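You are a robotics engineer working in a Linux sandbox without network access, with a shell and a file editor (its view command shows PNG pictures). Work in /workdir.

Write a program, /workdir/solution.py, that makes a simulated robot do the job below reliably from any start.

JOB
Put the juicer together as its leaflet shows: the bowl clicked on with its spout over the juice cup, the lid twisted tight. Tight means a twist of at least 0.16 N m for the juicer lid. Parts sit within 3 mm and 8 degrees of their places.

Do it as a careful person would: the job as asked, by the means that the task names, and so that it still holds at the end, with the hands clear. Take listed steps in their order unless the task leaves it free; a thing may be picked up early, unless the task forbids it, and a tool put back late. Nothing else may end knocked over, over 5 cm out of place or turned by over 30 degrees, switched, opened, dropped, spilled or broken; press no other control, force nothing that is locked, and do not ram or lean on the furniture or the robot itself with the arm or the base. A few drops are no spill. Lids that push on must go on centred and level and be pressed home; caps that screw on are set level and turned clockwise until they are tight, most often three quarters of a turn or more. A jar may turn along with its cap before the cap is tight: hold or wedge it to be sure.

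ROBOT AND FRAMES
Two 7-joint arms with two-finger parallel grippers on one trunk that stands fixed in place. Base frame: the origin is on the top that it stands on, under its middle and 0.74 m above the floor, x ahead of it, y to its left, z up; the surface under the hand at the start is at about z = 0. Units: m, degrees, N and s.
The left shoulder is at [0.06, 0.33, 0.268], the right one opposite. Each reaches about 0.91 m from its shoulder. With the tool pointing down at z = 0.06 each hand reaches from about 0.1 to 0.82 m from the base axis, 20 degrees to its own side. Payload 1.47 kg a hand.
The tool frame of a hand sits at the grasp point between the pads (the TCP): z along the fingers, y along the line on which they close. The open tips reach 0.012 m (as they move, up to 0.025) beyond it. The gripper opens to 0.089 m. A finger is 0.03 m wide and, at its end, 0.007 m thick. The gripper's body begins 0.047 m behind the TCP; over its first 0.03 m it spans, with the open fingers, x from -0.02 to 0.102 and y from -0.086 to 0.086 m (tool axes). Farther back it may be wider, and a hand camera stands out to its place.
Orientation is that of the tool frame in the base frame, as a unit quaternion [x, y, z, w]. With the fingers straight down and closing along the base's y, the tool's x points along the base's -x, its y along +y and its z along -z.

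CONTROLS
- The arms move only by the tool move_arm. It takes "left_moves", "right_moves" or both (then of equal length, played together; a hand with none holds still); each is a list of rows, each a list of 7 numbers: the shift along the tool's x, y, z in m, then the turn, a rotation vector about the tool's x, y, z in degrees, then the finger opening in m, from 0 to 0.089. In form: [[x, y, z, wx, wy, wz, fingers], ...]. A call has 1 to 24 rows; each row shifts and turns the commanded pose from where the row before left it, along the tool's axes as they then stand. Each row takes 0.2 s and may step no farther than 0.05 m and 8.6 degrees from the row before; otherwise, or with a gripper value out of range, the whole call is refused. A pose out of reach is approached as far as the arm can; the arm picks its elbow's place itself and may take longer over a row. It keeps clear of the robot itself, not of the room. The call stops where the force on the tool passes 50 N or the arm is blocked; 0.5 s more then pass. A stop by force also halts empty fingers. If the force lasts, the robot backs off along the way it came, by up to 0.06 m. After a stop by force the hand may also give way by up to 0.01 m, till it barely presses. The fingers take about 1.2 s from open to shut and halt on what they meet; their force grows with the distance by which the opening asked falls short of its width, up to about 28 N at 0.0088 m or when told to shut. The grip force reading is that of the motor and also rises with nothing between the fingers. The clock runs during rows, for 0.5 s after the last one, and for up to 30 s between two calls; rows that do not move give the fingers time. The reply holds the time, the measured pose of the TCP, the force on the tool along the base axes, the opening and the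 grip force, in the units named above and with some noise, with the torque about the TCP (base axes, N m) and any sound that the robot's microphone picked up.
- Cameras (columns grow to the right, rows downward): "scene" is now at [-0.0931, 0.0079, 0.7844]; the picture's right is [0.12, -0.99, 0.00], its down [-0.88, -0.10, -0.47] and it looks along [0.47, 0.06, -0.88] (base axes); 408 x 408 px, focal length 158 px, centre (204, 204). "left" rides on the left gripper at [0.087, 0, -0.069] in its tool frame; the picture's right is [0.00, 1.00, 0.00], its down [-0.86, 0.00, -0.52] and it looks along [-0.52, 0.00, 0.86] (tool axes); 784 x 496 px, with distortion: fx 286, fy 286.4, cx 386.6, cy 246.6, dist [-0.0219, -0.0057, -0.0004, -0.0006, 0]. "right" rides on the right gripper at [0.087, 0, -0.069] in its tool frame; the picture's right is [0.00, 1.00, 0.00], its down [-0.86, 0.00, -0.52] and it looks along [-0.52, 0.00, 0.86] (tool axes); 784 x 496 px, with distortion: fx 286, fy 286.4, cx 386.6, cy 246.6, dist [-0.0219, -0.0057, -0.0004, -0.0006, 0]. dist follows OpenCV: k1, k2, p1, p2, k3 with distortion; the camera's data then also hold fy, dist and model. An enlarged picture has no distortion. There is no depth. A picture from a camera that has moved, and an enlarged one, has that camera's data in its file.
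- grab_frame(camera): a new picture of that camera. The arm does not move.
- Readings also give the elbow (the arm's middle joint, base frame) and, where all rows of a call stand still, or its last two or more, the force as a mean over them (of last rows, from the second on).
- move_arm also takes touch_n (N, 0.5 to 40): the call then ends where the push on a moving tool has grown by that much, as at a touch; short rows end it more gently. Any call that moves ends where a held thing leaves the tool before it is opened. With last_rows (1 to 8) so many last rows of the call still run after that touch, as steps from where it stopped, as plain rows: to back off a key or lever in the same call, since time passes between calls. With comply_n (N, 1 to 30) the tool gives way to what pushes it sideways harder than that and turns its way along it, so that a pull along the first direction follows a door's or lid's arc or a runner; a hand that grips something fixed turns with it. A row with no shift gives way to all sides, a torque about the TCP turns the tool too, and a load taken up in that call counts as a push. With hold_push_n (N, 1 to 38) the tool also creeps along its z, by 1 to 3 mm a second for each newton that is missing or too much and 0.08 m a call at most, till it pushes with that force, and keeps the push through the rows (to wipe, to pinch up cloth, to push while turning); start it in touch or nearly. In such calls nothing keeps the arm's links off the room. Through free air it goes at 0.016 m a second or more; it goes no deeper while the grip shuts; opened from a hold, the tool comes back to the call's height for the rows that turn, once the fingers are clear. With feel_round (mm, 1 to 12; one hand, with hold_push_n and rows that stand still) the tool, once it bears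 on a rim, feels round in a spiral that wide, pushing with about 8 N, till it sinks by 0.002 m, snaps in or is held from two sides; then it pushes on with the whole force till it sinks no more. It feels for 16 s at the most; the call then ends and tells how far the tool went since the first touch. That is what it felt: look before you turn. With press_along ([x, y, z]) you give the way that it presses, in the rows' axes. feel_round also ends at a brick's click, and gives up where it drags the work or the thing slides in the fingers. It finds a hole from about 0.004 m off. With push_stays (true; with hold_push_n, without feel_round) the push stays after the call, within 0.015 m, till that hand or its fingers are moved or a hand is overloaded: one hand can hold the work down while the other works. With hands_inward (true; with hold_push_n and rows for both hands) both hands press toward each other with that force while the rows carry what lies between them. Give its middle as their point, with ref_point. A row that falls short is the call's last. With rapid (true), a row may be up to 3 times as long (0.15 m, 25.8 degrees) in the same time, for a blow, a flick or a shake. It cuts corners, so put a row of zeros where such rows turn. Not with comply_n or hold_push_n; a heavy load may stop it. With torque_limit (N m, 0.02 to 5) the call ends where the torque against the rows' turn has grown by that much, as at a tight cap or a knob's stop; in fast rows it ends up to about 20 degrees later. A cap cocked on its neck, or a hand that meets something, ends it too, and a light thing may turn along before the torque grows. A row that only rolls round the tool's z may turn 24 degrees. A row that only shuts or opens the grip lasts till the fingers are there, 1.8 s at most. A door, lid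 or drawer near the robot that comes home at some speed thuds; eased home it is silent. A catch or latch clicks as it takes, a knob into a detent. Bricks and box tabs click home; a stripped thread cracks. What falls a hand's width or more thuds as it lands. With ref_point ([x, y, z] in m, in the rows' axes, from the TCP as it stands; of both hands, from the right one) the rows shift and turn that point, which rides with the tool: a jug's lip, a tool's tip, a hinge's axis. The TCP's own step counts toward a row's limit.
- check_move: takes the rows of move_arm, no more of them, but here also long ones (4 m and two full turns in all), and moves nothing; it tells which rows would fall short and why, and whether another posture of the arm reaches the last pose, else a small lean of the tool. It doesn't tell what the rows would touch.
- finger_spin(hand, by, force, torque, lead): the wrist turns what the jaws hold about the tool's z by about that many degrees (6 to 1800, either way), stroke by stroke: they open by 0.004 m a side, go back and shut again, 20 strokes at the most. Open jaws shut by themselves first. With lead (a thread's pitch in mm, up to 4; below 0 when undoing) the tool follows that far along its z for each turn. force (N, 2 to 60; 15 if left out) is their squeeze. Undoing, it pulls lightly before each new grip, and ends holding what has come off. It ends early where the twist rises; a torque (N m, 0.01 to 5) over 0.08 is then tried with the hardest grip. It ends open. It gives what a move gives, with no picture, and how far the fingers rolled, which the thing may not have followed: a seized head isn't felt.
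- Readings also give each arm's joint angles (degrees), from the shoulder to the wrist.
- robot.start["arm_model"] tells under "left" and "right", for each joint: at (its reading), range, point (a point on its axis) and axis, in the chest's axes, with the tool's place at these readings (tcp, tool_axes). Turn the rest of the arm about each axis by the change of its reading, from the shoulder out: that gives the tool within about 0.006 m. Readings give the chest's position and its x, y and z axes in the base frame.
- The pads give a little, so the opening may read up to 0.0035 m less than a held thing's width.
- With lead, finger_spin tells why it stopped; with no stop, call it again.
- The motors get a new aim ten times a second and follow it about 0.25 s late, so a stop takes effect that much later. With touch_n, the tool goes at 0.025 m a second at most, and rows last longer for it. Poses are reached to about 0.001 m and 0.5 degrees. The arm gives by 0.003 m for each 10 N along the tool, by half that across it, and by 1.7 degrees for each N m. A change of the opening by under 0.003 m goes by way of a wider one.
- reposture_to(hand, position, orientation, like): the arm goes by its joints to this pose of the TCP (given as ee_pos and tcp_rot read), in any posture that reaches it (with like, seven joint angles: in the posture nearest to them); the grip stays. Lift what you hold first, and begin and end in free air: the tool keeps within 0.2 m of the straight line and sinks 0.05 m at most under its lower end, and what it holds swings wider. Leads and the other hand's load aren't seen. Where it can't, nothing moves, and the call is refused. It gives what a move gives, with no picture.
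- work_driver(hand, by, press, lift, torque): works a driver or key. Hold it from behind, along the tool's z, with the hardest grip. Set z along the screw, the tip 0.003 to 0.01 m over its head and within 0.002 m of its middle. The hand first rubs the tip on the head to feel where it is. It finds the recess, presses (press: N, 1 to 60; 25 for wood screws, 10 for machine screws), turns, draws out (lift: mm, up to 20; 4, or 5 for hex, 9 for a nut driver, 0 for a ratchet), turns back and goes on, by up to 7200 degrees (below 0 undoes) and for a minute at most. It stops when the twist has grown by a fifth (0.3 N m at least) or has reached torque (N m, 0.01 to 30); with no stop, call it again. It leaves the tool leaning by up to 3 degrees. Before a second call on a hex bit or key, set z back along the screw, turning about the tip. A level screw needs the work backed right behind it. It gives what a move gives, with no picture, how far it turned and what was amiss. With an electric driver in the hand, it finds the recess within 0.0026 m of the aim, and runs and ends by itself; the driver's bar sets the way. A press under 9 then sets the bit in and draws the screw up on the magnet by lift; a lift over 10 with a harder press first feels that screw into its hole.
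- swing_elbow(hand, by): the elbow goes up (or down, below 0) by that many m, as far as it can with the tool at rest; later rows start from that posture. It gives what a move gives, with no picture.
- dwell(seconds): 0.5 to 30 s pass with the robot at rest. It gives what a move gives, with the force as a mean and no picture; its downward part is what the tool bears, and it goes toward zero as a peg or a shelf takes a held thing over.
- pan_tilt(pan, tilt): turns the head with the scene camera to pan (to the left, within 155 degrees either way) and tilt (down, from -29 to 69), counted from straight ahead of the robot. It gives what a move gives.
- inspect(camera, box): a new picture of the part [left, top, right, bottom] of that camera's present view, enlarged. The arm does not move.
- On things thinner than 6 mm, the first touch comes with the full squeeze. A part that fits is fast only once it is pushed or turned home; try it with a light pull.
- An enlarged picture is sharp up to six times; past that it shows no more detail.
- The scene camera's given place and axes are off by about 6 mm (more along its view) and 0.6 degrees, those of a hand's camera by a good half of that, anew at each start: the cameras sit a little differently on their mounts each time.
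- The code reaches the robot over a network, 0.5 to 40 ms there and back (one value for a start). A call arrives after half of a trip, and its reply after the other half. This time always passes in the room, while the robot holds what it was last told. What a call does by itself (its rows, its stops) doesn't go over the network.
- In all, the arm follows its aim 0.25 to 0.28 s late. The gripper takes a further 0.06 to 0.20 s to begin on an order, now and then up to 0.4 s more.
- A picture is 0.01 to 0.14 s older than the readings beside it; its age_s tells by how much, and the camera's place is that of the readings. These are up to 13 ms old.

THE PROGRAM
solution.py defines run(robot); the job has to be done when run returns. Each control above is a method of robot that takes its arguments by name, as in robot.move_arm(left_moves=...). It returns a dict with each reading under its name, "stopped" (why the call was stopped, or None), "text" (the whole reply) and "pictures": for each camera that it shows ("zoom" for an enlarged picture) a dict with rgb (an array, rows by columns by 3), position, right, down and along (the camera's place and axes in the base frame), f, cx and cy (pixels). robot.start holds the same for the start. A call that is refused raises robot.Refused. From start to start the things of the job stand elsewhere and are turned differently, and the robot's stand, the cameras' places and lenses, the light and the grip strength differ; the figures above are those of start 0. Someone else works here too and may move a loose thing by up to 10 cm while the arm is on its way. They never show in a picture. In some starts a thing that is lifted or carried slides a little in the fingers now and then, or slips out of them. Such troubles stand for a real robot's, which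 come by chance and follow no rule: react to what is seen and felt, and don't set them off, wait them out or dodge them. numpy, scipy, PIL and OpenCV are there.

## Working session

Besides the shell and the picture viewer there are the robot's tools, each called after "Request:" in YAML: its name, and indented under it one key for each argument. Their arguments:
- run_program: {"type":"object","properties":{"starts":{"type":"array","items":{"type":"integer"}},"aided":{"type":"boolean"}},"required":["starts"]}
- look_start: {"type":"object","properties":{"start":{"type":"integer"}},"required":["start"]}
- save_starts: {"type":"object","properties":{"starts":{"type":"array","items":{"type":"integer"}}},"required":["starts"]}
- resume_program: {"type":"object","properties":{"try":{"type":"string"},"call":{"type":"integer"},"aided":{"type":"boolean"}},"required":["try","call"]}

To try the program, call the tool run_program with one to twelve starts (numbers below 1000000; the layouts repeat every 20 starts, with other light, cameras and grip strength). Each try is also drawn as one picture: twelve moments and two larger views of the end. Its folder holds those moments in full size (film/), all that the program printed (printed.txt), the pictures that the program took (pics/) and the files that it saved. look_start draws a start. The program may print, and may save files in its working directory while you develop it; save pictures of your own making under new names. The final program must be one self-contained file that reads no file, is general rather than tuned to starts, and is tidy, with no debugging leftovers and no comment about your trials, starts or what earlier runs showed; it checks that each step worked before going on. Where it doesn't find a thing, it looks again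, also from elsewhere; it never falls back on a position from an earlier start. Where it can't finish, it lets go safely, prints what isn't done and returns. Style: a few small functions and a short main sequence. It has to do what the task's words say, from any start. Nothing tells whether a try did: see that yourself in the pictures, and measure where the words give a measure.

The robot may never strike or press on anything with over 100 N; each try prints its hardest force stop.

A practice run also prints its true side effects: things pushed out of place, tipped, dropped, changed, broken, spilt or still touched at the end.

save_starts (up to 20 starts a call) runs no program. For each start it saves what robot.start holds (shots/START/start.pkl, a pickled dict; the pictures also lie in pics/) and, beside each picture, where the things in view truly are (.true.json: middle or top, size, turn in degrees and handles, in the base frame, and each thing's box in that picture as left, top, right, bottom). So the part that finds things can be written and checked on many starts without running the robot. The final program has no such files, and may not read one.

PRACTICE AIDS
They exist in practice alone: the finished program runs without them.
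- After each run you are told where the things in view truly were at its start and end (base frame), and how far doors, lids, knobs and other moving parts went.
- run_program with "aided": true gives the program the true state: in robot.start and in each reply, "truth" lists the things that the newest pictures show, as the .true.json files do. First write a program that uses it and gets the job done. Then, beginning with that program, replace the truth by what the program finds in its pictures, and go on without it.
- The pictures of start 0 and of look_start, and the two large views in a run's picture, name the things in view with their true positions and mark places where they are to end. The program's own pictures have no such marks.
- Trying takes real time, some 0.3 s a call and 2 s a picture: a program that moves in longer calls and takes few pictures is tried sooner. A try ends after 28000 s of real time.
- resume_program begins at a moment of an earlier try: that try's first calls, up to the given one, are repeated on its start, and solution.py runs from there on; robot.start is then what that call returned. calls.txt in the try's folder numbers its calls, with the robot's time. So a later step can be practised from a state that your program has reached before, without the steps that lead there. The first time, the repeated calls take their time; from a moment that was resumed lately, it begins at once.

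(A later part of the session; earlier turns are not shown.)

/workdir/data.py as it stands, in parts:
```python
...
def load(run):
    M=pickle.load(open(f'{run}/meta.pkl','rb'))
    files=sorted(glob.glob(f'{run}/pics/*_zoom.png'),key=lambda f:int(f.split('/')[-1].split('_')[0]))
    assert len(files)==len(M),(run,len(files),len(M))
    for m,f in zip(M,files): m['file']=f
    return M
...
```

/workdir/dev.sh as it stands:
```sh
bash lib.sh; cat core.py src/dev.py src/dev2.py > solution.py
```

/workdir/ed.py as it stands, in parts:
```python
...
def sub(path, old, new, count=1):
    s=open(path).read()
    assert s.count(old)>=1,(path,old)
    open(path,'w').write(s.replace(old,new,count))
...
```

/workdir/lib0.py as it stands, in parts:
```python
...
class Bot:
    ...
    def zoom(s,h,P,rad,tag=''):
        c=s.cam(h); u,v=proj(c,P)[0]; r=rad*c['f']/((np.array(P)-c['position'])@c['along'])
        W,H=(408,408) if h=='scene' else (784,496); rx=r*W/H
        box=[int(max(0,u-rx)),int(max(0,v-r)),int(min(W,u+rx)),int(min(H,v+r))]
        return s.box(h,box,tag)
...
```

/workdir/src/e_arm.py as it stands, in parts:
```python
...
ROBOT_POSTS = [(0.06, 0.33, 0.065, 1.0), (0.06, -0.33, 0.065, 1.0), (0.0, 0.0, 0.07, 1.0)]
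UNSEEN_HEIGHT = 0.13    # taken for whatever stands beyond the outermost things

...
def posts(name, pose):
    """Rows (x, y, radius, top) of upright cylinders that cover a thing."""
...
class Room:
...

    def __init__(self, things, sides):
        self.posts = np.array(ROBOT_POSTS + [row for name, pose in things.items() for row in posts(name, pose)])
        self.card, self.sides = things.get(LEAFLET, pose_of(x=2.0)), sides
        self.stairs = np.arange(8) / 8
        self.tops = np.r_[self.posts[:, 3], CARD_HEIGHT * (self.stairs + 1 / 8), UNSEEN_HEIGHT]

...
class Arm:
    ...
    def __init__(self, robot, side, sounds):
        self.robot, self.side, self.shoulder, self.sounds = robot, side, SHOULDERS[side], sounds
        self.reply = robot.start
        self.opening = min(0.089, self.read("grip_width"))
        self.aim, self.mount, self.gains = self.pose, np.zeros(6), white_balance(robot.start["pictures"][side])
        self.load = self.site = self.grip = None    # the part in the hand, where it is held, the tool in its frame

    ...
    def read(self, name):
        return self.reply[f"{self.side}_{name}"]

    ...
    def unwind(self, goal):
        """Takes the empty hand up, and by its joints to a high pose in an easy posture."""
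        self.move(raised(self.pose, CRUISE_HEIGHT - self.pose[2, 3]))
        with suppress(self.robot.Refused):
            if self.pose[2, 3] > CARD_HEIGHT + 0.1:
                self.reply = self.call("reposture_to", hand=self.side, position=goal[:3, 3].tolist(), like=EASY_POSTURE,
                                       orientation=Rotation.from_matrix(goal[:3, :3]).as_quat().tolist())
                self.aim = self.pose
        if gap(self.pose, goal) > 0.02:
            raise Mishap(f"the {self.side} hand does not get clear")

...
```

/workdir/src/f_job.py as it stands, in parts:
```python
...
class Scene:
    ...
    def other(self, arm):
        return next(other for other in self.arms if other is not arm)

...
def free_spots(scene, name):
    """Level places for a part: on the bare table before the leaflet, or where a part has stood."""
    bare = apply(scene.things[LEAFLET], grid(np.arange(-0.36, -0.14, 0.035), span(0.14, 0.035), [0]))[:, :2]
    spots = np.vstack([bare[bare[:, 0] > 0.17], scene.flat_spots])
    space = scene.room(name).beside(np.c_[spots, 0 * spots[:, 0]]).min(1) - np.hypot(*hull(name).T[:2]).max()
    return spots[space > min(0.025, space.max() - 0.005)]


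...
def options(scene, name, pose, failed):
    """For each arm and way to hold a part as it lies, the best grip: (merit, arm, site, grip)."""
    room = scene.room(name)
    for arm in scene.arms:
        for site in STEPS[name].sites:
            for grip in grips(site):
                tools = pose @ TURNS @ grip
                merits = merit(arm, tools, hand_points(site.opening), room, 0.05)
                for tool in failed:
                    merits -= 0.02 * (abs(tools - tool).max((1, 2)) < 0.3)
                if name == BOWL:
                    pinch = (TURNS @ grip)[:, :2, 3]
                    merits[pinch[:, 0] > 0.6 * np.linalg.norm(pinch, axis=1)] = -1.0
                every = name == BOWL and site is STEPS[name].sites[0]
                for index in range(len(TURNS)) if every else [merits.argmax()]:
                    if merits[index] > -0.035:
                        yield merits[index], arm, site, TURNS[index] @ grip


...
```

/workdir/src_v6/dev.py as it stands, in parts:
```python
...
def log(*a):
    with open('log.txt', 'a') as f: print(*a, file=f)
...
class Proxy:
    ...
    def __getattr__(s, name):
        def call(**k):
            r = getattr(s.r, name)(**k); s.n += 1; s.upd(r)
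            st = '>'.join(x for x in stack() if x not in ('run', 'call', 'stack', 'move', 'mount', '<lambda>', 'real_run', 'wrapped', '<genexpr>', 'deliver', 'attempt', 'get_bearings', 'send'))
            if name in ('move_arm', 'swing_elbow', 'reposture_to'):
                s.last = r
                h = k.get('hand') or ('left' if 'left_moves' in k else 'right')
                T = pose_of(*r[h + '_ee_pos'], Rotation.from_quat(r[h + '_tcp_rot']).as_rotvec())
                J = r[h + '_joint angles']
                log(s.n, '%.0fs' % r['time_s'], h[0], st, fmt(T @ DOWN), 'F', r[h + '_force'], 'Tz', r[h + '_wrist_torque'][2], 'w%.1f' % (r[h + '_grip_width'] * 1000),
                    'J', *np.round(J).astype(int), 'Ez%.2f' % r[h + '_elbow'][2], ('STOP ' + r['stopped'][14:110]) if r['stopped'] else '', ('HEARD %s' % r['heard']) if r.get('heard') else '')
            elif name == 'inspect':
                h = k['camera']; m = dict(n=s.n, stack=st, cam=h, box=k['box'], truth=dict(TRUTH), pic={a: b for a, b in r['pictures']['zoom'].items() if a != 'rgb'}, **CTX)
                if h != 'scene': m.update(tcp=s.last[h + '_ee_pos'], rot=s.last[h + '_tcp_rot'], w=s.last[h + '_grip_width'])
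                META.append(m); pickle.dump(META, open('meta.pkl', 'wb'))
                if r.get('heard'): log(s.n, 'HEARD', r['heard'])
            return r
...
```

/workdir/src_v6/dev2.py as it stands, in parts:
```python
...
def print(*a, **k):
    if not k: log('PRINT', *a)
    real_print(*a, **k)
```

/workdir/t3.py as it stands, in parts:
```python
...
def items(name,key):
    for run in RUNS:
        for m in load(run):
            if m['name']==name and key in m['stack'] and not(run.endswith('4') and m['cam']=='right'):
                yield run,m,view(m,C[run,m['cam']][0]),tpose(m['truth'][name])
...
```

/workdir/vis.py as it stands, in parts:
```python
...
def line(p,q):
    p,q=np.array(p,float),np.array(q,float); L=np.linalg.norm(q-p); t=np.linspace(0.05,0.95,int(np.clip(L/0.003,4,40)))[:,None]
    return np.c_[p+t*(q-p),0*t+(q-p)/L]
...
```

View /workdir/t207.png

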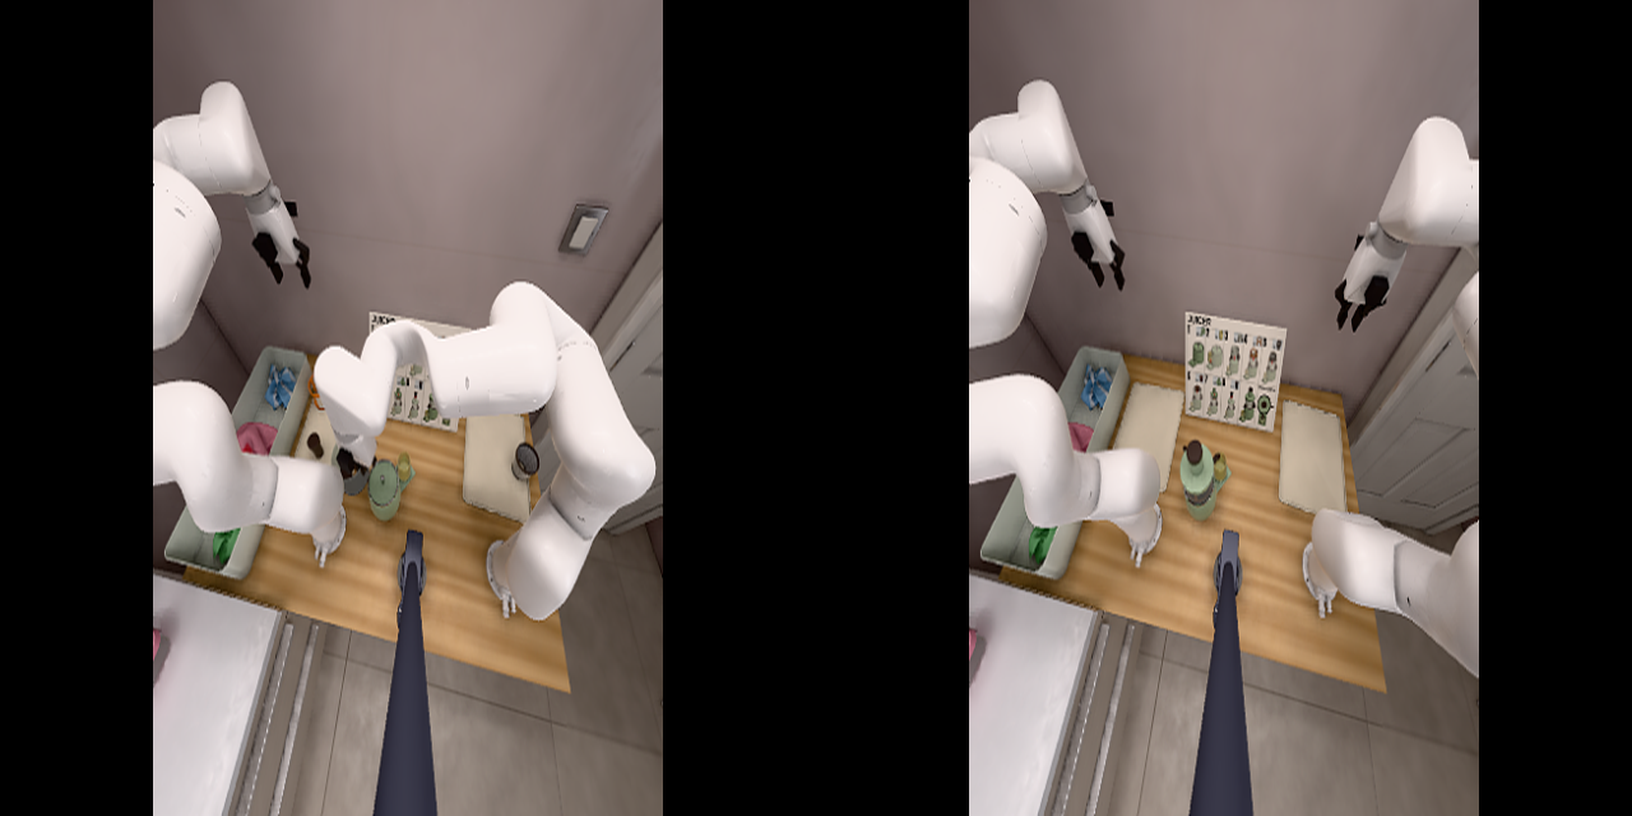

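```bash
cd /workdir && cp -r src src_v7 && grep -n "room(\|Room(\|ROBOT_POSTS\|free_spots" src/e_arm.py src/f_job.py src/z_main.py src/dev2.py mc.py | cut -c1-200; cat > bulge.py <<'EOF'
import numpy as np, json, cv2, glob
exec(open('core.py').read())
from PIL import Image
d='runs/045_start207/pics/'
f=sorted(glob.glob(d+'*zoom.json'))[0]
c=json.load(open(f)); print(f,{k:v for k,v in c.items() if k!='text'})
im=cv2.imread(f.replace('.json','.png'))
def pr(p):
    p=np.array(p)-c['position']; z=p@c['along']
    return int(c['cx']+c['f']*(p@c['right'])/z),int(c['cy']+c['f']*(p@c['down'])/z)
for s in (1,-1):
    for z in (0.22,0.268,0.32):
        for a in np.arange(0,6.3,0.1):
            cv2.circle(im,pr([0.06+0.065*np.cos(a),s*0.28+0.065*np.sin(a),z]),1,(0,0,255) if z==0.268 else (255,0,0),-1)
cv2.imwrite('t_bulge.png',im)
EOF
python bulge.py | cut -c1-300
```

```text
src/e_arm.py:4:ROBOT_POSTS = [(0.06, 0.33, 0.065, 1.0), (0.06, -0.33, 0.065, 1.0), (0.0, 0.0, 0.07, 1.0)]
src/e_arm.py:46:        self.posts = np.array(ROBOT_POSTS + [row for name, pose in things.items() for row in posts(name, pose)])
src/f_job.py:23:    def room(self, *without):
src/f_job.py:24:        return Room({name: pose for name, pose in self.things.items() if name not in without}, self.sides)
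src/f_job.py:54:                arm.travel(goal, self.room())
src/f_job.py:182:                arm.travel(goals[arm.reaches(goals).argmax()], self.room())
src/f_job.py:245:        merits = merit(arm, goals, arm.points, self.room(arm.load), 0.0) - 0.1 * gap(goals, guide)
src/f_job.py:246:        arm.travel(goals[merits.argmax()], self.room(arm.load))
src/f_job.py:260:                arm.travel(above[merit(arm, above, arm.points, self.room(), 0.0).argmax()], self.room())
src/f_job.py:311:    room = scene.room(name, *([] if name == BOWL else scene.mounted))
src/f_job.py:319:def free_spots(scene, name):
src/f_job.py:323:    space = scene.room(name).beside(np.c_[spots, 0 * spots[:, 0]]).min(1) - np.hypot(*hull(name).T[:2]).max()
src/f_job.py:331:    poses = (pose_of(*free_spots(scene, name).T)[:, None] @ TURNS[::2] @ stance).reshape(-1, 4, 4)
src/f_job.py:333:    merits = merit(arm, poses @ grip, hand_points(site.opening), scene.room(name), 0.05) - 0.03 * gap(poses, near)
src/f_job.py:354:    room = scene.room(name)
src/f_job.py:394:    arm.travel(backed(known @ grip, 0.07), scene.room())
src/f_job.py:398:    if abs(pose - known)[:3].max() > 0.35 or merit(arm, goal[None], arm.points, scene.room(name), 0.05)[0] < -0.04:
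src/f_job.py:421:    arm.travel(raised(pose, 0.03) @ arm.grip, scene.room(name))
src/f_job.py:446:    arm.travel(aim(step.top + HOVER), scene.room(name))
src/f_job.py:540:    arm.travel(way[0], scene.room())
mc.py:23:        if xy[0]>0.12 and s.room(name).beside(apply(p,hull(name))).min()>0.002 and s.room().before_wall(apply(p,hull(name)))>0: break
runs/045_start207/pics/013_zoom.json {'position': [-0.0853, 0.0105, 0.7929], 'right': [0.139, -0.9903, 0.0], 'down': [-0.8108, -0.1138, -0.5741], 'along': [0.5686, 0.0798, -0.8188], 'f': 294.0, 'cx': 204.0, 'cy': 204.0, 'age_s': 0.035}
```

View /workdir/t_bulge.png

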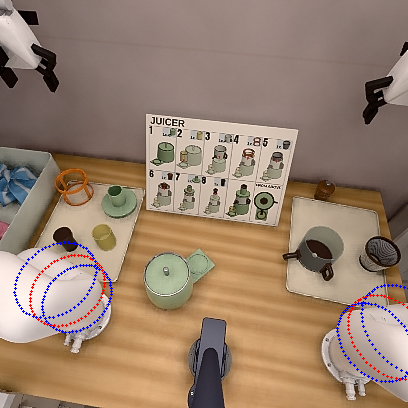

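```bash
cd /workdir && cat > e1.py <<'EOF'
from ed import *
import re
sub(A,"UNSEEN_HEIGHT = 0.13 ","HOUSINGS = {\"left\": (0.06, 0.28, 0.065, 1.0), \"right\": (0.06, -0.28, 0.065, 1.0)}    # of an arm at rest\nUNSEEN_HEIGHT = 0.13 ")
sub(A,"""    def __init__(self, things, sides):
        self.posts = np.array(ROBOT_POSTS + [row for name, pose in things.items() for row in posts(name, pose)])
""","""    def __init__(self, things, sides, idle_arm):
        self.posts = np.array([*ROBOT_POSTS, HOUSINGS[idle_arm.side],
                               *(row for name, pose in things.items() for row in posts(name, pose))])
""")
s=open(J).read()
s=s.replace("def room(self, *without):","def room(self, arm, *without):")
s=s.replace("if name not in without}, self.sides)","if name not in without}, self.sides, self.other(arm))")
s=re.sub(r"(self|scene)\.room\(\)",r"\1.room(arm)",s)
s=re.sub(r"(self|scene)\.room\((name|arm\.load)",r"\1.room(arm, \2",s)
s=s.replace("def free_spots(scene, name):","def free_spots(scene, arm, name):").replace("*free_spots(scene, name)","*free_spots(scene, arm, name)")
s=s.replace("""    room = scene.room(arm, name)
    for arm in scene.arms:
""","""    for arm in scene.arms:
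        room = scene.room(arm, name)
""")
open(J,'w').write(s)
sub('src/dev.py',"            elif name == 'inspect':","""                for line in r['text'].split('\\n'):
                    if 'leant' in line or 'short' in line or 'blocked' in line: log('  TEXT', line[:200])
            elif name == 'inspect':""")
EOF
python e1.py && diff <(cat src_v7/e_arm.py src_v7/f_job.py) <(cat src/e_arm.py src/f_job.py) | grep '^>' | cut -c1-170; bash dev.sh; awk 'length>124' core.py; python -c "import ast;ast.parse(open('solution.py').read())"
```

```text
> HOUSINGS = {"left": (0.06, 0.28, 0.065, 1.0), "right": (0.06, -0.28, 0.065, 1.0)}    # of an arm at rest
>     def __init__(self, things, sides, idle_arm):
>         self.posts = np.array([*ROBOT_POSTS, HOUSINGS[idle_arm.side],
>                                *(row for name, pose in things.items() for row in posts(name, pose))])
>     def room(self, arm, *without):
>         return Room({name: pose for name, pose in self.things.items() if name not in without}, self.sides, self.other(arm))
>                 arm.travel(goal, self.room(arm))
>                 arm.travel(goals[arm.reaches(goals).argmax()], self.room(arm))
>         merits = merit(arm, goals, arm.points, self.room(arm, arm.load), 0.0) - 0.1 * gap(goals, guide)
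>         arm.travel(goals[merits.argmax()], self.room(arm, arm.load))
>                 arm.travel(above[merit(arm, above, arm.points, self.room(arm), 0.0).argmax()], self.room(arm))
>     room = scene.room(arm, name, *([] if name == BOWL else scene.mounted))
> def free_spots(scene, arm, name):
>     space = scene.room(arm, name).beside(np.c_[spots, 0 * spots[:, 0]]).min(1) - np.hypot(*hull(name).T[:2]).max()
>     poses = (pose_of(*free_spots(scene, arm, name).T)[:, None] @ TURNS[::2] @ stance).reshape(-1, 4, 4)
>     merits = merit(arm, poses @ grip, hand_points(site.opening), scene.room(arm, name), 0.05) - 0.03 * gap(poses, near)
>         room = scene.room(arm, name)
>     arm.travel(backed(known @ grip, 0.07), scene.room(arm))
>     if abs(pose - known)[:3].max() > 0.35 or merit(arm, goal[None], arm.points, scene.room(arm, name), 0.05)[0] < -0.04:
>     arm.travel(raised(pose, 0.03) @ arm.grip, scene.room(arm, name))
>     arm.travel(aim(step.top + HOVER), scene.room(arm, name))
>     arm.travel(way[0], scene.room(arm))
```

Request:
run_program:
  starts: [207,210,211,212,213,214,215,216,217,218,219]
  aided: true

```text
start 207: the program ran to its end; ended at 500 s after 292 calls; force stops 0; side effects: none; picture: runs/048_start207/film.png
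truly, at the start (base frame, m): juicer base middle [0.191, 0.107, 0.066], turned 49.0 degrees; wiper cage middle [0.426, 0.499, 0.042], turned -13.0 degrees; juicer sieve middle [0.32, -0.427, 0.043], turned -67.0 degrees; auger middle [0.541, -0.304, 0.039], turned 115.0 degrees; pusher middle [0.24, 0.447, 0.042], turned -105.0 degrees; juice cup middle [0.267, 0.346, 0.037], turned -104.0 degrees; juicing bowl middle [0.293, -0.25, 0.047], turned -165.0 degrees; juicer lid middle [0.408, 0.351, 0.041], turned -90.0 degrees; juicer leaflet middle [0.496, 0.05, 0.133], turned -90.0 degrees; left juicer tray middle [0.313, 0.415, 0.006], turned -90.0 degrees; right juicer tray middle [0.351, -0.33, 0.006], turned -95.0 degrees
truly, at the end (base frame, m): juicer base middle [0.191, 0.107, 0.066], turned 49.0 degrees; wiper cage middle [0.164, 0.13, 0.142], turned -76.0 degrees; juicer sieve middle [0.164, 0.129, 0.143], turned -106.0 degrees; pusher middle [0.164, 0.13, 0.226], turned 158.0 degrees; juice cup middle [0.239, 0.065, 0.042], turned -123.0 degrees; juicing bowl middle [0.194, 0.13, 0.143], turned 51.0 degrees; juicer lid middle [0.163, 0.131, 0.211], turned 88.0 degrees; right juicer tray middle [0.351, -0.33, 0.006], turned -95.0 degrees; left juicer tray middle [0.313, 0.415, 0.006], turned -90.0 degrees
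the juice cup is in place
the juicing bowl is in place
the fingers met something at the wiper cage; trying again
the wiper cage is in place
the juicer sieve is in place
the auger is in place
the juicer lid is in place
the pusher is in place

start 210: the program ran to its end; ended at 477 s after 282 calls; force stops 0; side effects: none; picture: runs/048_start210/film.png
truly, at the start (base frame, m): juicer base middle [0.238, 0.068, 0.066], turned 152.0 degrees; wiper cage middle [0.362, 0.596, 0.042], turned -176.0 degrees; juicer sieve middle [0.449, -0.309, 0.043], turned -88.0 degrees; auger middle [0.249, -0.14, 0.043], turned 171.0 degrees; pusher middle [0.326, 0.313, 0.038], turned -142.0 degrees; juice cup middle [0.23, 0.256, 0.033], turned -130.0 degrees; juicing bowl middle [0.421, -0.189, 0.047], turned -88.0 degrees; juicer lid middle [0.373, 0.457, 0.041], turned -88.0 degrees; juicer leaflet middle [0.492, 0.146, 0.133], turned -90.0 degrees; right juicer tray middle [0.347, -0.237, 0.006], turned -88.0 degrees
truly, at the end (base frame, m): juicer base middle [0.238, 0.068, 0.066], turned 152.0 degrees; wiper cage middle [0.221, 0.036, 0.142], turned 68.0 degrees; juicer sieve middle [0.221, 0.036, 0.143], turned -22.0 degrees; pusher middle [0.222, 0.035, 0.225], turned -152.0 degrees; juice cup middle [0.269, 0.123, 0.042], turned 11.0 degrees; juicing bowl middle [0.216, 0.066, 0.143], turned 152.0 degrees; juicer lid middle [0.221, 0.035, 0.21], turned 130.0 degrees; right juicer tray middle [0.347, -0.237, 0.006], turned -88.0 degrees; left juicer tray middle [0.275, 0.518, 0.006], turned -88.0 degrees
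the juice cup is in place
the juicing bowl is in place
the wiper cage is in place
the juicer sieve is in place
the auger is in place
the juicer lid is in place
the pusher is in place

start 211: the program ran to its end; ended at 444 s after 264 calls; force stops 0; side effects: none; picture: runs/048_start211/film.png
truly, at the start (base frame, m): juicer base middle [0.256, 0.061, 0.066], turned -56.0 degrees; wiper cage middle [0.348, 0.549, 0.042], turned 0.0 degrees; juicer sieve middle [0.555, -0.372, 0.039], turned 137.0 degrees; auger middle [0.292, -0.224, 0.043], turned 148.0 degrees; pusher middle [0.297, 0.37, 0.042], turned 84.0 degrees; juice cup middle [0.283, 0.276, 0.033], turned 77.0 degrees; juicing bowl middle [0.434, -0.219, 0.047], turned -90.0 degrees; juicer lid middle [0.453, 0.4, 0.041], turned -90.0 degrees; juicer leaflet middle [0.546, 0.1, 0.133], turned -90.0 degrees; right juicer tray middle [0.358, -0.265, 0.006], turned -90.0 degrees
truly, at the end (base frame, m): juicer base middle [0.256, 0.061, 0.066], turned -56.0 degrees; wiper cage middle [0.285, 0.082, 0.142], turned -87.0 degrees; juicer sieve middle [0.285, 0.081, 0.143], turned -157.0 degrees; pusher middle [0.287, 0.081, 0.225], turned 30.0 degrees; juice cup middle [0.203, 0.025, 0.042], turned -8.0 degrees; juicing bowl middle [0.276, 0.053, 0.143], turned -57.0 degrees; juicer lid middle [0.286, 0.082, 0.21], turned 98.0 degrees; left juicer tray middle [0.358, 0.465, 0.006], turned -90.0 degrees; right juicer tray middle [0.358, -0.265, 0.006], turned -90.0 degrees
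the juice cup is in place
the juicing bowl is in place
the wiper cage is in place
the juicer sieve is in place
the auger is in place
the juicer lid is in place
the pusher is in place

start 212: the program ran to its end; ended at 447 s after 271 calls; force stops 0; side effects: none; picture: runs/048_start212/film.png
truly, at the start (base frame, m): juicer base middle [0.293, 0.13, 0.066], turned 161.0 degrees; wiper cage middle [0.458, 0.53, 0.042], turned -90.0 degrees; juicer sieve middle [0.485, -0.277, 0.043], turned 114.0 degrees; auger middle [0.322, -0.326, 0.043], turned 78.0 degrees; pusher middle [0.402, 0.291, 0.038], turned 164.0 degrees; juice cup middle [0.346, 0.377, 0.037], turned -73.0 degrees; juicing bowl middle [0.283, -0.167, 0.047], turned 170.0 degrees; juicer lid middle [0.453, 0.4, 0.041], turned -90.0 degrees; right juicer tray middle [0.352, -0.278, 0.006], turned -95.0 degrees; juicer leaflet middle [0.546, 0.1, 0.133], turned -90.0 degrees
truly, at the end (base frame, m): juicer base middle [0.293, 0.13, 0.066], turned 161.0 degrees; wiper cage middle [0.281, 0.096, 0.142], turned -167.0 degrees; juicer sieve middle [0.28, 0.096, 0.143], turned 162.0 degrees; pusher middle [0.28, 0.095, 0.225], turned 120.0 degrees; juice cup middle [0.313, 0.192, 0.042], turned 5.0 degrees; juicing bowl middle [0.271, 0.125, 0.143], turned 161.0 degrees; juicer lid middle [0.281, 0.096, 0.21], turned 82.0 degrees; left juicer tray middle [0.358, 0.465, 0.006], turned -90.0 degrees; right juicer tray middle [0.352, -0.278, 0.006], turned -95.0 degrees
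the juice cup is in place
the juicing bowl is in place
the wiper cage is in place
the juicer sieve is in place
the auger is in place
the juicer lid is in place
the pusher is in place

start 213: the program ran to its end; ended at 477 s after 288 calls; force stops 0; side effects: none; picture: runs/048_start213/film.png
truly, at the start (base frame, m): juicer base middle [0.247, 0.011, 0.066], turned 128.0 degrees; wiper cage middle [0.458, 0.53, 0.042], turned -90.0 degrees; juicer sieve middle [0.248, -0.357, 0.043], turned 32.0 degrees; auger middle [0.302, -0.254, 0.043], turned 92.0 degrees; pusher middle [0.277, 0.18, 0.038], turned 85.0 degrees; juice cup middle [0.333, 0.295, 0.033], turned -41.0 degrees; juicing bowl middle [0.45, -0.283, 0.047], turned -20.0 degrees; juicer lid middle [0.453, 0.4, 0.041], turned -90.0 degrees; right juicer tray middle [0.358, -0.275, 0.006], turned -89.0 degrees; juicer leaflet middle [0.546, 0.1, 0.133], turned -90.0 degrees
truly, at the end (base frame, m): juicer base middle [0.247, 0.011, 0.066], turned 128.0 degrees; wiper cage middle [0.218, -0.011, 0.142], turned 168.0 degrees; juicer sieve middle [0.218, -0.011, 0.143], turned 126.0 degrees; pusher middle [0.218, -0.012, 0.226], turned 62.0 degrees; juice cup middle [0.297, 0.051, 0.042], turned 5.0 degrees; juicing bowl middle [0.226, 0.019, 0.143], turned 128.0 degrees; juicer lid middle [0.218, -0.011, 0.211], turned 87.0 degrees; left juicer tray middle [0.358, 0.465, 0.006], turned -90.0 degrees; right juicer tray middle [0.358, -0.275, 0.006], turned -89.0 degrees
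the juice cup has slid in the fingers; trying again
the juice cup is in place
the juicing bowl is in place
the wiper cage is in place
the juicer sieve is in place
the auger is in place
the juicer lid is in place
the pusher is in place

start 214: the program ran to its end; ended at 457 s after 275 calls; force stops 0; side effects: none; picture: runs/048_start214/film.png
truly, at the start (base frame, m): juicer base middle [0.212, -0.012, 0.066], turned 5.0 degrees; wiper cage middle [0.418, 0.479, 0.042], turned -90.0 degrees; juicer sieve middle [0.446, -0.371, 0.043], turned 41.0 degrees; auger middle [0.218, -0.373, 0.043], turned 54.0 degrees; pusher middle [0.209, 0.396, 0.042], turned 142.0 degrees; juice cup middle [0.345, 0.056, 0.033], turned 102.0 degrees; juicing bowl middle [0.293, -0.24, 0.047], turned 95.0 degrees; juicer lid middle [0.236, 0.185, 0.037], turned -171.0 degrees; juicer leaflet middle [0.496, 0.05, 0.133], turned -90.0 degrees; right juicer tray middle [0.323, -0.326, 0.006], turned -93.0 degrees
truly, at the end (base frame, m): juicer base middle [0.212, -0.012, 0.066], turned 5.0 degrees; wiper cage middle [0.208, 0.024, 0.142], turned -177.0 degrees; juicer sieve middle [0.207, 0.024, 0.143], turned 121.0 degrees; pusher middle [0.208, 0.024, 0.225], turned 52.0 degrees; juice cup middle [0.217, -0.075, 0.042], turned 13.0 degrees; juicing bowl middle [0.23, 0.002, 0.143], turned 6.0 degrees; juicer lid middle [0.209, 0.024, 0.21], turned 94.0 degrees; right juicer tray middle [0.323, -0.326, 0.006], turned -93.0 degrees; left juicer tray middle [0.308, 0.415, 0.006], turned -90.0 degrees
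the juice cup is in place
the juicing bowl is in place
the wiper cage is in place
the juicer sieve is in place
the auger is in place
the juicer lid is in place
the pusher is in place

start 215: the program ran to its end; ended at 449 s after 266 calls; force stops 0; side effects: none; picture: runs/048_start215/film.png
truly, at the start (base frame, m): juicer base middle [0.246, 0.135, 0.066], turned -70.0 degrees; wiper cage middle [0.194, 0.511, 0.042], turned -101.0 degrees; juicer sieve middle [0.205, -0.36, 0.043], turned -126.0 degrees; auger middle [0.255, -0.039, 0.039], turned -125.0 degrees; pusher middle [0.34, 0.528, 0.042], turned -73.0 degrees; juice cup middle [0.249, 0.377, 0.037], turned -128.0 degrees; juicing bowl middle [0.256, -0.175, 0.047], turned 86.0 degrees; juicer lid middle [0.385, 0.389, 0.041], turned -88.0 degrees; juicer leaflet middle [0.496, 0.1, 0.133], turned -90.0 degrees; left juicer tray middle [0.308, 0.465, 0.006], turned -90.0 degrees; right juicer tray middle [0.308, -0.265, 0.006], turned -90.0 degrees
truly, at the end (base frame, m): juicer base middle [0.246, 0.135, 0.066], turned -70.0 degrees; wiper cage middle [0.28, 0.146, 0.142], turned 153.0 degrees; juicer sieve middle [0.281, 0.146, 0.143], turned -169.0 degrees; pusher middle [0.28, 0.147, 0.226], turned -28.0 degrees; juice cup middle [0.186, 0.114, 0.042], turned 74.0 degrees; juicing bowl middle [0.263, 0.121, 0.143], turned -71.0 degrees; juicer lid middle [0.28, 0.147, 0.211], turned 104.0 degrees; left juicer tray middle [0.308, 0.465, 0.006], turned -90.0 degrees; right juicer tray middle [0.308, -0.265, 0.006], turned -90.0 degrees
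the juice cup is in place
the juicing bowl is in place
the wiper cage is in place
the juicer sieve is in place
the auger is in place
the juicer lid is in place
the pusher is in place

start 216: the program ran to its end; ended at 658 s after 429 calls; force stops 0; side effects: none; picture: runs/048_start216/film.png
truly, at the start (base frame, m): juicer base middle [0.303, 0.102, 0.066], turned -117.0 degrees; wiper cage middle [0.454, 0.55, 0.042], turned -78.0 degrees; juicer sieve middle [0.28, -0.336, 0.043], turned 91.0 degrees; auger middle [0.577, -0.224, 0.039], turned -156.0 degrees; pusher middle [0.251, 0.56, 0.042], turned 38.0 degrees; juice cup middle [0.571, 0.385, 0.033], turned 22.0 degrees; juicing bowl middle [0.285, -0.175, 0.047], turned -169.0 degrees; juicer lid middle [0.395, 0.398, 0.041], turned -77.0 degrees; juicer leaflet middle [0.546, 0.1, 0.133], turned -90.0 degrees; right juicer tray middle [0.358, -0.265, 0.006], turned -90.0 degrees; left juicer tray middle [0.343, 0.472, 0.006], turned -91.0 degrees
truly, at the end (base frame, m): juicer base middle [0.303, 0.102, 0.066], turned -117.0 degrees; wiper cage middle [0.335, 0.084, 0.142], turned -154.0 degrees; juicer sieve middle [0.334, 0.084, 0.143], turned 150.0 degrees; pusher middle [0.335, 0.085, 0.225], turned 64.0 degrees; juice cup middle [0.246, 0.13, 0.042], turned 80.0 degrees; juicing bowl middle [0.305, 0.079, 0.143], turned -118.0 degrees; juicer lid middle [0.335, 0.085, 0.21], turned 177.0 degrees; right juicer tray middle [0.358, -0.265, 0.006], turned -90.0 degrees; left juicer tray middle [0.343, 0.472, 0.006], turned -91.0 degrees
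the juice cup is in place
the juicing bowl is in place
the wiper cage is in place
the juicer sieve is in place
the auger has left the fingers; trying again
the auger needs another grip; trying again
the auger is in place
the juicer lid is in place
the pusher is in place

start 217: the program ran to its end; ended at 512 s after 310 calls; force stops 0; side effects: none; picture: runs/048_start217/film.png
truly, at the start (base frame, m): juicer base middle [0.245, 0.06, 0.066], turned 123.0 degrees; wiper cage middle [0.44, 0.539, 0.042], turned -90.0 degrees; juicer sieve middle [0.483, -0.312, 0.043], turned -99.0 degrees; auger middle [0.243, -0.433, 0.039], turned -168.0 degrees; pusher middle [0.598, 0.443, 0.038], turned 99.0 degrees; juice cup middle [0.285, 0.41, 0.037], turned -14.0 degrees; juicing bowl middle [0.262, -0.228, 0.047], turned -12.0 degrees; juicer lid middle [0.436, 0.409, 0.041], turned -90.0 degrees; juicer leaflet middle [0.546, 0.1, 0.133], turned -90.0 degrees; right juicer tray middle [0.358, -0.265, 0.006], turned -90.0 degrees
truly, at the end (base frame, m): juicer base middle [0.245, 0.06, 0.066], turned 123.0 degrees; wiper cage middle [0.215, 0.04, 0.142], turned 178.0 degrees; juicer sieve middle [0.214, 0.04, 0.143], turned -28.0 degrees; pusher middle [0.214, 0.04, 0.226], turned -148.0 degrees; juice cup middle [0.298, 0.094, 0.042], turned -26.0 degrees; juicing bowl middle [0.224, 0.069, 0.143], turned 122.0 degrees; juicer lid middle [0.214, 0.04, 0.211], turned 161.0 degrees; left juicer tray middle [0.341, 0.473, 0.006], turned -90.0 degrees; right juicer tray middle [0.358, -0.265, 0.006], turned -90.0 degrees
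the juice cup is in place
the juicing bowl is in place
the wiper cage is in place
the juicer sieve is in place
the auger is in place
the juicer lid is in place
the pusher needs another grip; trying again
the pusher is in place

start 218: the program ran to its end; ended at 440 s after 258 calls; force stops 0; side effects: none; picture: runs/048_start218/film.png
truly, at the start (base frame, m): juicer base middle [0.308, 0.036, 0.066], turned -74.0 degrees; wiper cage middle [0.462, 0.439, 0.042], turned -27.0 degrees; juicer sieve middle [0.403, -0.364, 0.043], turned 130.0 degrees; auger middle [0.293, -0.429, 0.039], turned -169.0 degrees; pusher middle [0.291, 0.547, 0.042], turned -124.0 degrees; juice cup middle [0.309, 0.45, 0.037], turned 57.0 degrees; juicing bowl middle [0.292, -0.169, 0.047], turned 104.0 degrees; juicer lid middle [0.35, 0.262, 0.037], turned -88.0 degrees; juicer leaflet middle [0.546, 0.1, 0.133], turned -90.0 degrees; right juicer tray middle [0.358, -0.265, 0.006], turned -90.0 degrees; left juicer tray middle [0.358, 0.465, 0.006], turned -90.0 degrees
truly, at the end (base frame, m): juicer base middle [0.308, 0.036, 0.066], turned -74.0 degrees; wiper cage middle [0.342, 0.046, 0.142], turned -84.0 degrees; juicer sieve middle [0.341, 0.046, 0.143], turned -173.0 degrees; pusher middle [0.342, 0.046, 0.226], turned -100.0 degrees; juice cup middle [0.246, 0.018, 0.042], turned -51.0 degrees; juicing bowl middle [0.325, 0.021, 0.143], turned -74.0 degrees; juicer lid middle [0.343, 0.046, 0.211], turned -160.0 degrees; left juicer tray middle [0.358, 0.465, 0.006], turned -90.0 degrees; right juicer tray middle [0.358, -0.265, 0.006], turned -90.0 degrees
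the juice cup is in place
the juicing bowl is in place
the wiper cage is in place
the juicer sieve is in place
the auger is in place
the juicer lid is in place
the pusher is in place

start 219: the program ran to its end; ended at 459 s after 273 calls; force stops 0; side effects: none; picture: runs/048_start219/film.png
truly, at the start (base frame, m): juicer base middle [0.298, 0.013, 0.066], turned 21.0 degrees; wiper cage middle [0.345, 0.26, 0.038], turned 1.0 degrees; juicer sieve middle [0.242, -0.19, 0.043], turned 120.0 degrees; auger middle [0.263, -0.316, 0.043], turned -34.0 degrees; pusher middle [0.583, 0.49, 0.038], turned -149.0 degrees; juice cup middle [0.244, 0.47, 0.037], turned -55.0 degrees; juicing bowl middle [0.453, -0.32, 0.047], turned 86.0 degrees; juicer lid middle [0.447, 0.407, 0.041], turned -90.0 degrees; juicer leaflet middle [0.546, 0.1, 0.133], turned -90.0 degrees; left juicer tray middle [0.353, 0.473, 0.006], turned -90.0 degrees; right juicer tray middle [0.325, -0.269, 0.006], turned -89.0 degrees
truly, at the end (base frame, m): juicer base middle [0.298, 0.013, 0.066], turned 21.0 degrees; wiper cage middle [0.285, 0.046, 0.142], turned -29.0 degrees; juicer sieve middle [0.284, 0.045, 0.143], turned 135.0 degrees; pusher middle [0.284, 0.047, 0.226], turned 18.0 degrees; juice cup middle [0.319, -0.047, 0.042], turned -38.0 degrees; juicing bowl middle [0.311, 0.031, 0.143], turned 20.0 degrees; juicer lid middle [0.285, 0.047, 0.211], turned 176.0 degrees; left juicer tray middle [0.353, 0.473, 0.006], turned -90.0 degrees; right juicer tray middle [0.325, -0.269, 0.006], turned -89.0 degrees
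the juice cup is not where it was; trying again
the juice cup is in place
the juicing bowl is in place
the wiper cage is in place
the juicer sieve is in place
the auger is in place
the juicer lid is in place
the pusher is in place
```

```bash
cd /workdir; for d in runs/048_*; do echo "== $d $(grep END $d/log.txt | cut -c1-170)"; grep -B1 TEXT $d/log.txt | cut -c1-210 | head -12; done; echo; for d in runs/048_*; do grep tighten $d/log.txt | grep -o "Tz [-0-9.]*" | tail -4 | tr '\n' ' '; echo; done
```

```text
== runs/048_start207 END  cup 0.3/0 t0 bowl 0.8/0 t0 dy2 cage 1.1/0 t0 ieve 2.0/0 t0 uger 1.1/0 t0  lid 0.5/1 t0 sher 1.1/1 t0
48 119s r measure_base>calibrate>travel (135.2 159.1 224.7 y-138 t0.0) F [0.2, 0.9, 0.0] Tz 0.04 w88.9 J 38 7 45 112 -6 64 43 Ez0.56  
  TEXT right hand out of reach, approached as far as the arm can: row 6 (row 6: the arm would meet the other arm; short by 0.016 m and 0.0 degrees)
--
182 342s r check>nudge (154.0 137.4 166.2 y-36 t0.1) F [0.4, 0.1, -0.4] Tz 0.01 w0.0 J 45 7 35 121 -5 54 -62 Ez0.55  
  TEXT right hand out of reach, approached as far as the arm can: row 4 (row 4: the arm would meet the other arm; short by 0.004 m and 0.0 degrees)
--
190 353s r check>nudge (155.4 142.5 165.9 y-53 t0.2) F [-0.8, -0.9, 0.9] Tz -0.02 w0.0 J 44 8 35 120 -6 54 -44 Ez0.55  
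  TEXT right hand out of reach, approached as far as the arm can: row 4 (row 4: the arm would meet the other arm; short by 0.003 m and 0.0 degrees)
== runs/048_start210 END  cup 1.6/-0 t0 bowl 0.9/-0 t0 dy0 cage 0.3/-0 t0 ieve 0.3/-0 t0 uger 0.8/-0 t0  lid 0.8/-0 t0 sher 1.4/-0 t0
== runs/048_start211 END  cup 0.6/0 t0 bowl 0.6/0 t0 dy-1 cage 1.4/0 t0 ieve 1.3/0 t0 uger 0.6/0 t0  lid 0.6/0 t0 sher 0.8/0 t0
== runs/048_start212 END  cup 2.1/-0 t0 bowl 1.3/-0 t0 dy0 cage 0.5/-0 t0 ieve 1.2/-0 t0 uger 0.5/-0 t0  lid 0.5/-0 t0 sher 1.2/-0 t0
== runs/048_start213 END  cup 0.9/0 t0 bowl 1.6/0 t0 dy0 cage 0.5/0 t0 ieve 0.5/0 t0 uger 0.9/0 t0  lid 0.5/1 t0 sher 0.6/1 t0
== runs/048_start214 END  cup 0.6/-0 t0 bowl 1.0/-0 t0 dy1 cage 0.9/-0 t0 ieve 1.9/-0 t0 uger 0.7/-0 t0  lid 0.4/-0 t0 sher 0.9/-0 t0
== runs/048_start215 END  cup 0.8/0 t0 bowl 1.7/0 t0 dy-1 cage 1.5/0 t0 ieve 1.6/0 t0 uger 0.9/0 t0  lid 0.6/1 t0 sher 0.6/1 t0
== runs/048_start216 END  cup 0.9/0 t0 bowl 1.6/0 t0 dy-1 cage 1.5/0 t0 ieve 2.1/0 t0 uger 0.7/0 t0  lid 0.7/0 t0 sher 0.7/0 t0
== runs/048_start217 END  cup 0.6/0 t0 bowl 0.9/0 t0 dy-1 cage 0.6/0 t0 ieve 0.4/0 t0 uger 0.6/0 t0  lid 0.4/1 t0 sher 0.4/1 t0
== runs/048_start218 END  cup 1.1/0 t0 bowl 1.0/0 t0 dy0 cage 1.1/0 t0 ieve 2.1/0 t0 uger 1.1/0 t0  lid 0.1/1 t0 sher 1.1/1 t0
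== runs/048_start219 END  cup 1.9/0 t0 bowl 0.7/0 t0 dy-1 cage 1.1/0 t0 ieve 2.3/0 t0 uger 1.1/0 t0  lid 0.1/1 t0 sher 0.9/1 t0

Tz 0.09 Tz 0.2 Tz 0.23 Tz 0.31 
Tz 0.29 Tz 0.22 Tz 0.09 Tz 0.63 
Tz 0.25 Tz 0.29 Tz 0.28 Tz 0.68 
Tz 0.24 Tz 0.08 Tz 0.25 Tz 0.48 
Tz 0.03 Tz 0.24 Tz 0.25 Tz 0.32 
Tz 0.27 Tz 0.26 Tz 0.26 Tz 0.57 
Tz 0.05 Tz 0.21 Tz 0.23 Tz 0.3 
Tz 0.14 Tz 0.27 Tz 0.25 Tz 0.58 
Tz 0.08 Tz 0.24 Tz 0.25 Tz 0.32 
Tz 0.18 Tz 0.2 Tz 0.25 Tz 0.3 
Tz 0.08 Tz 0.24 Tz 0.25 Tz 0.3 
```

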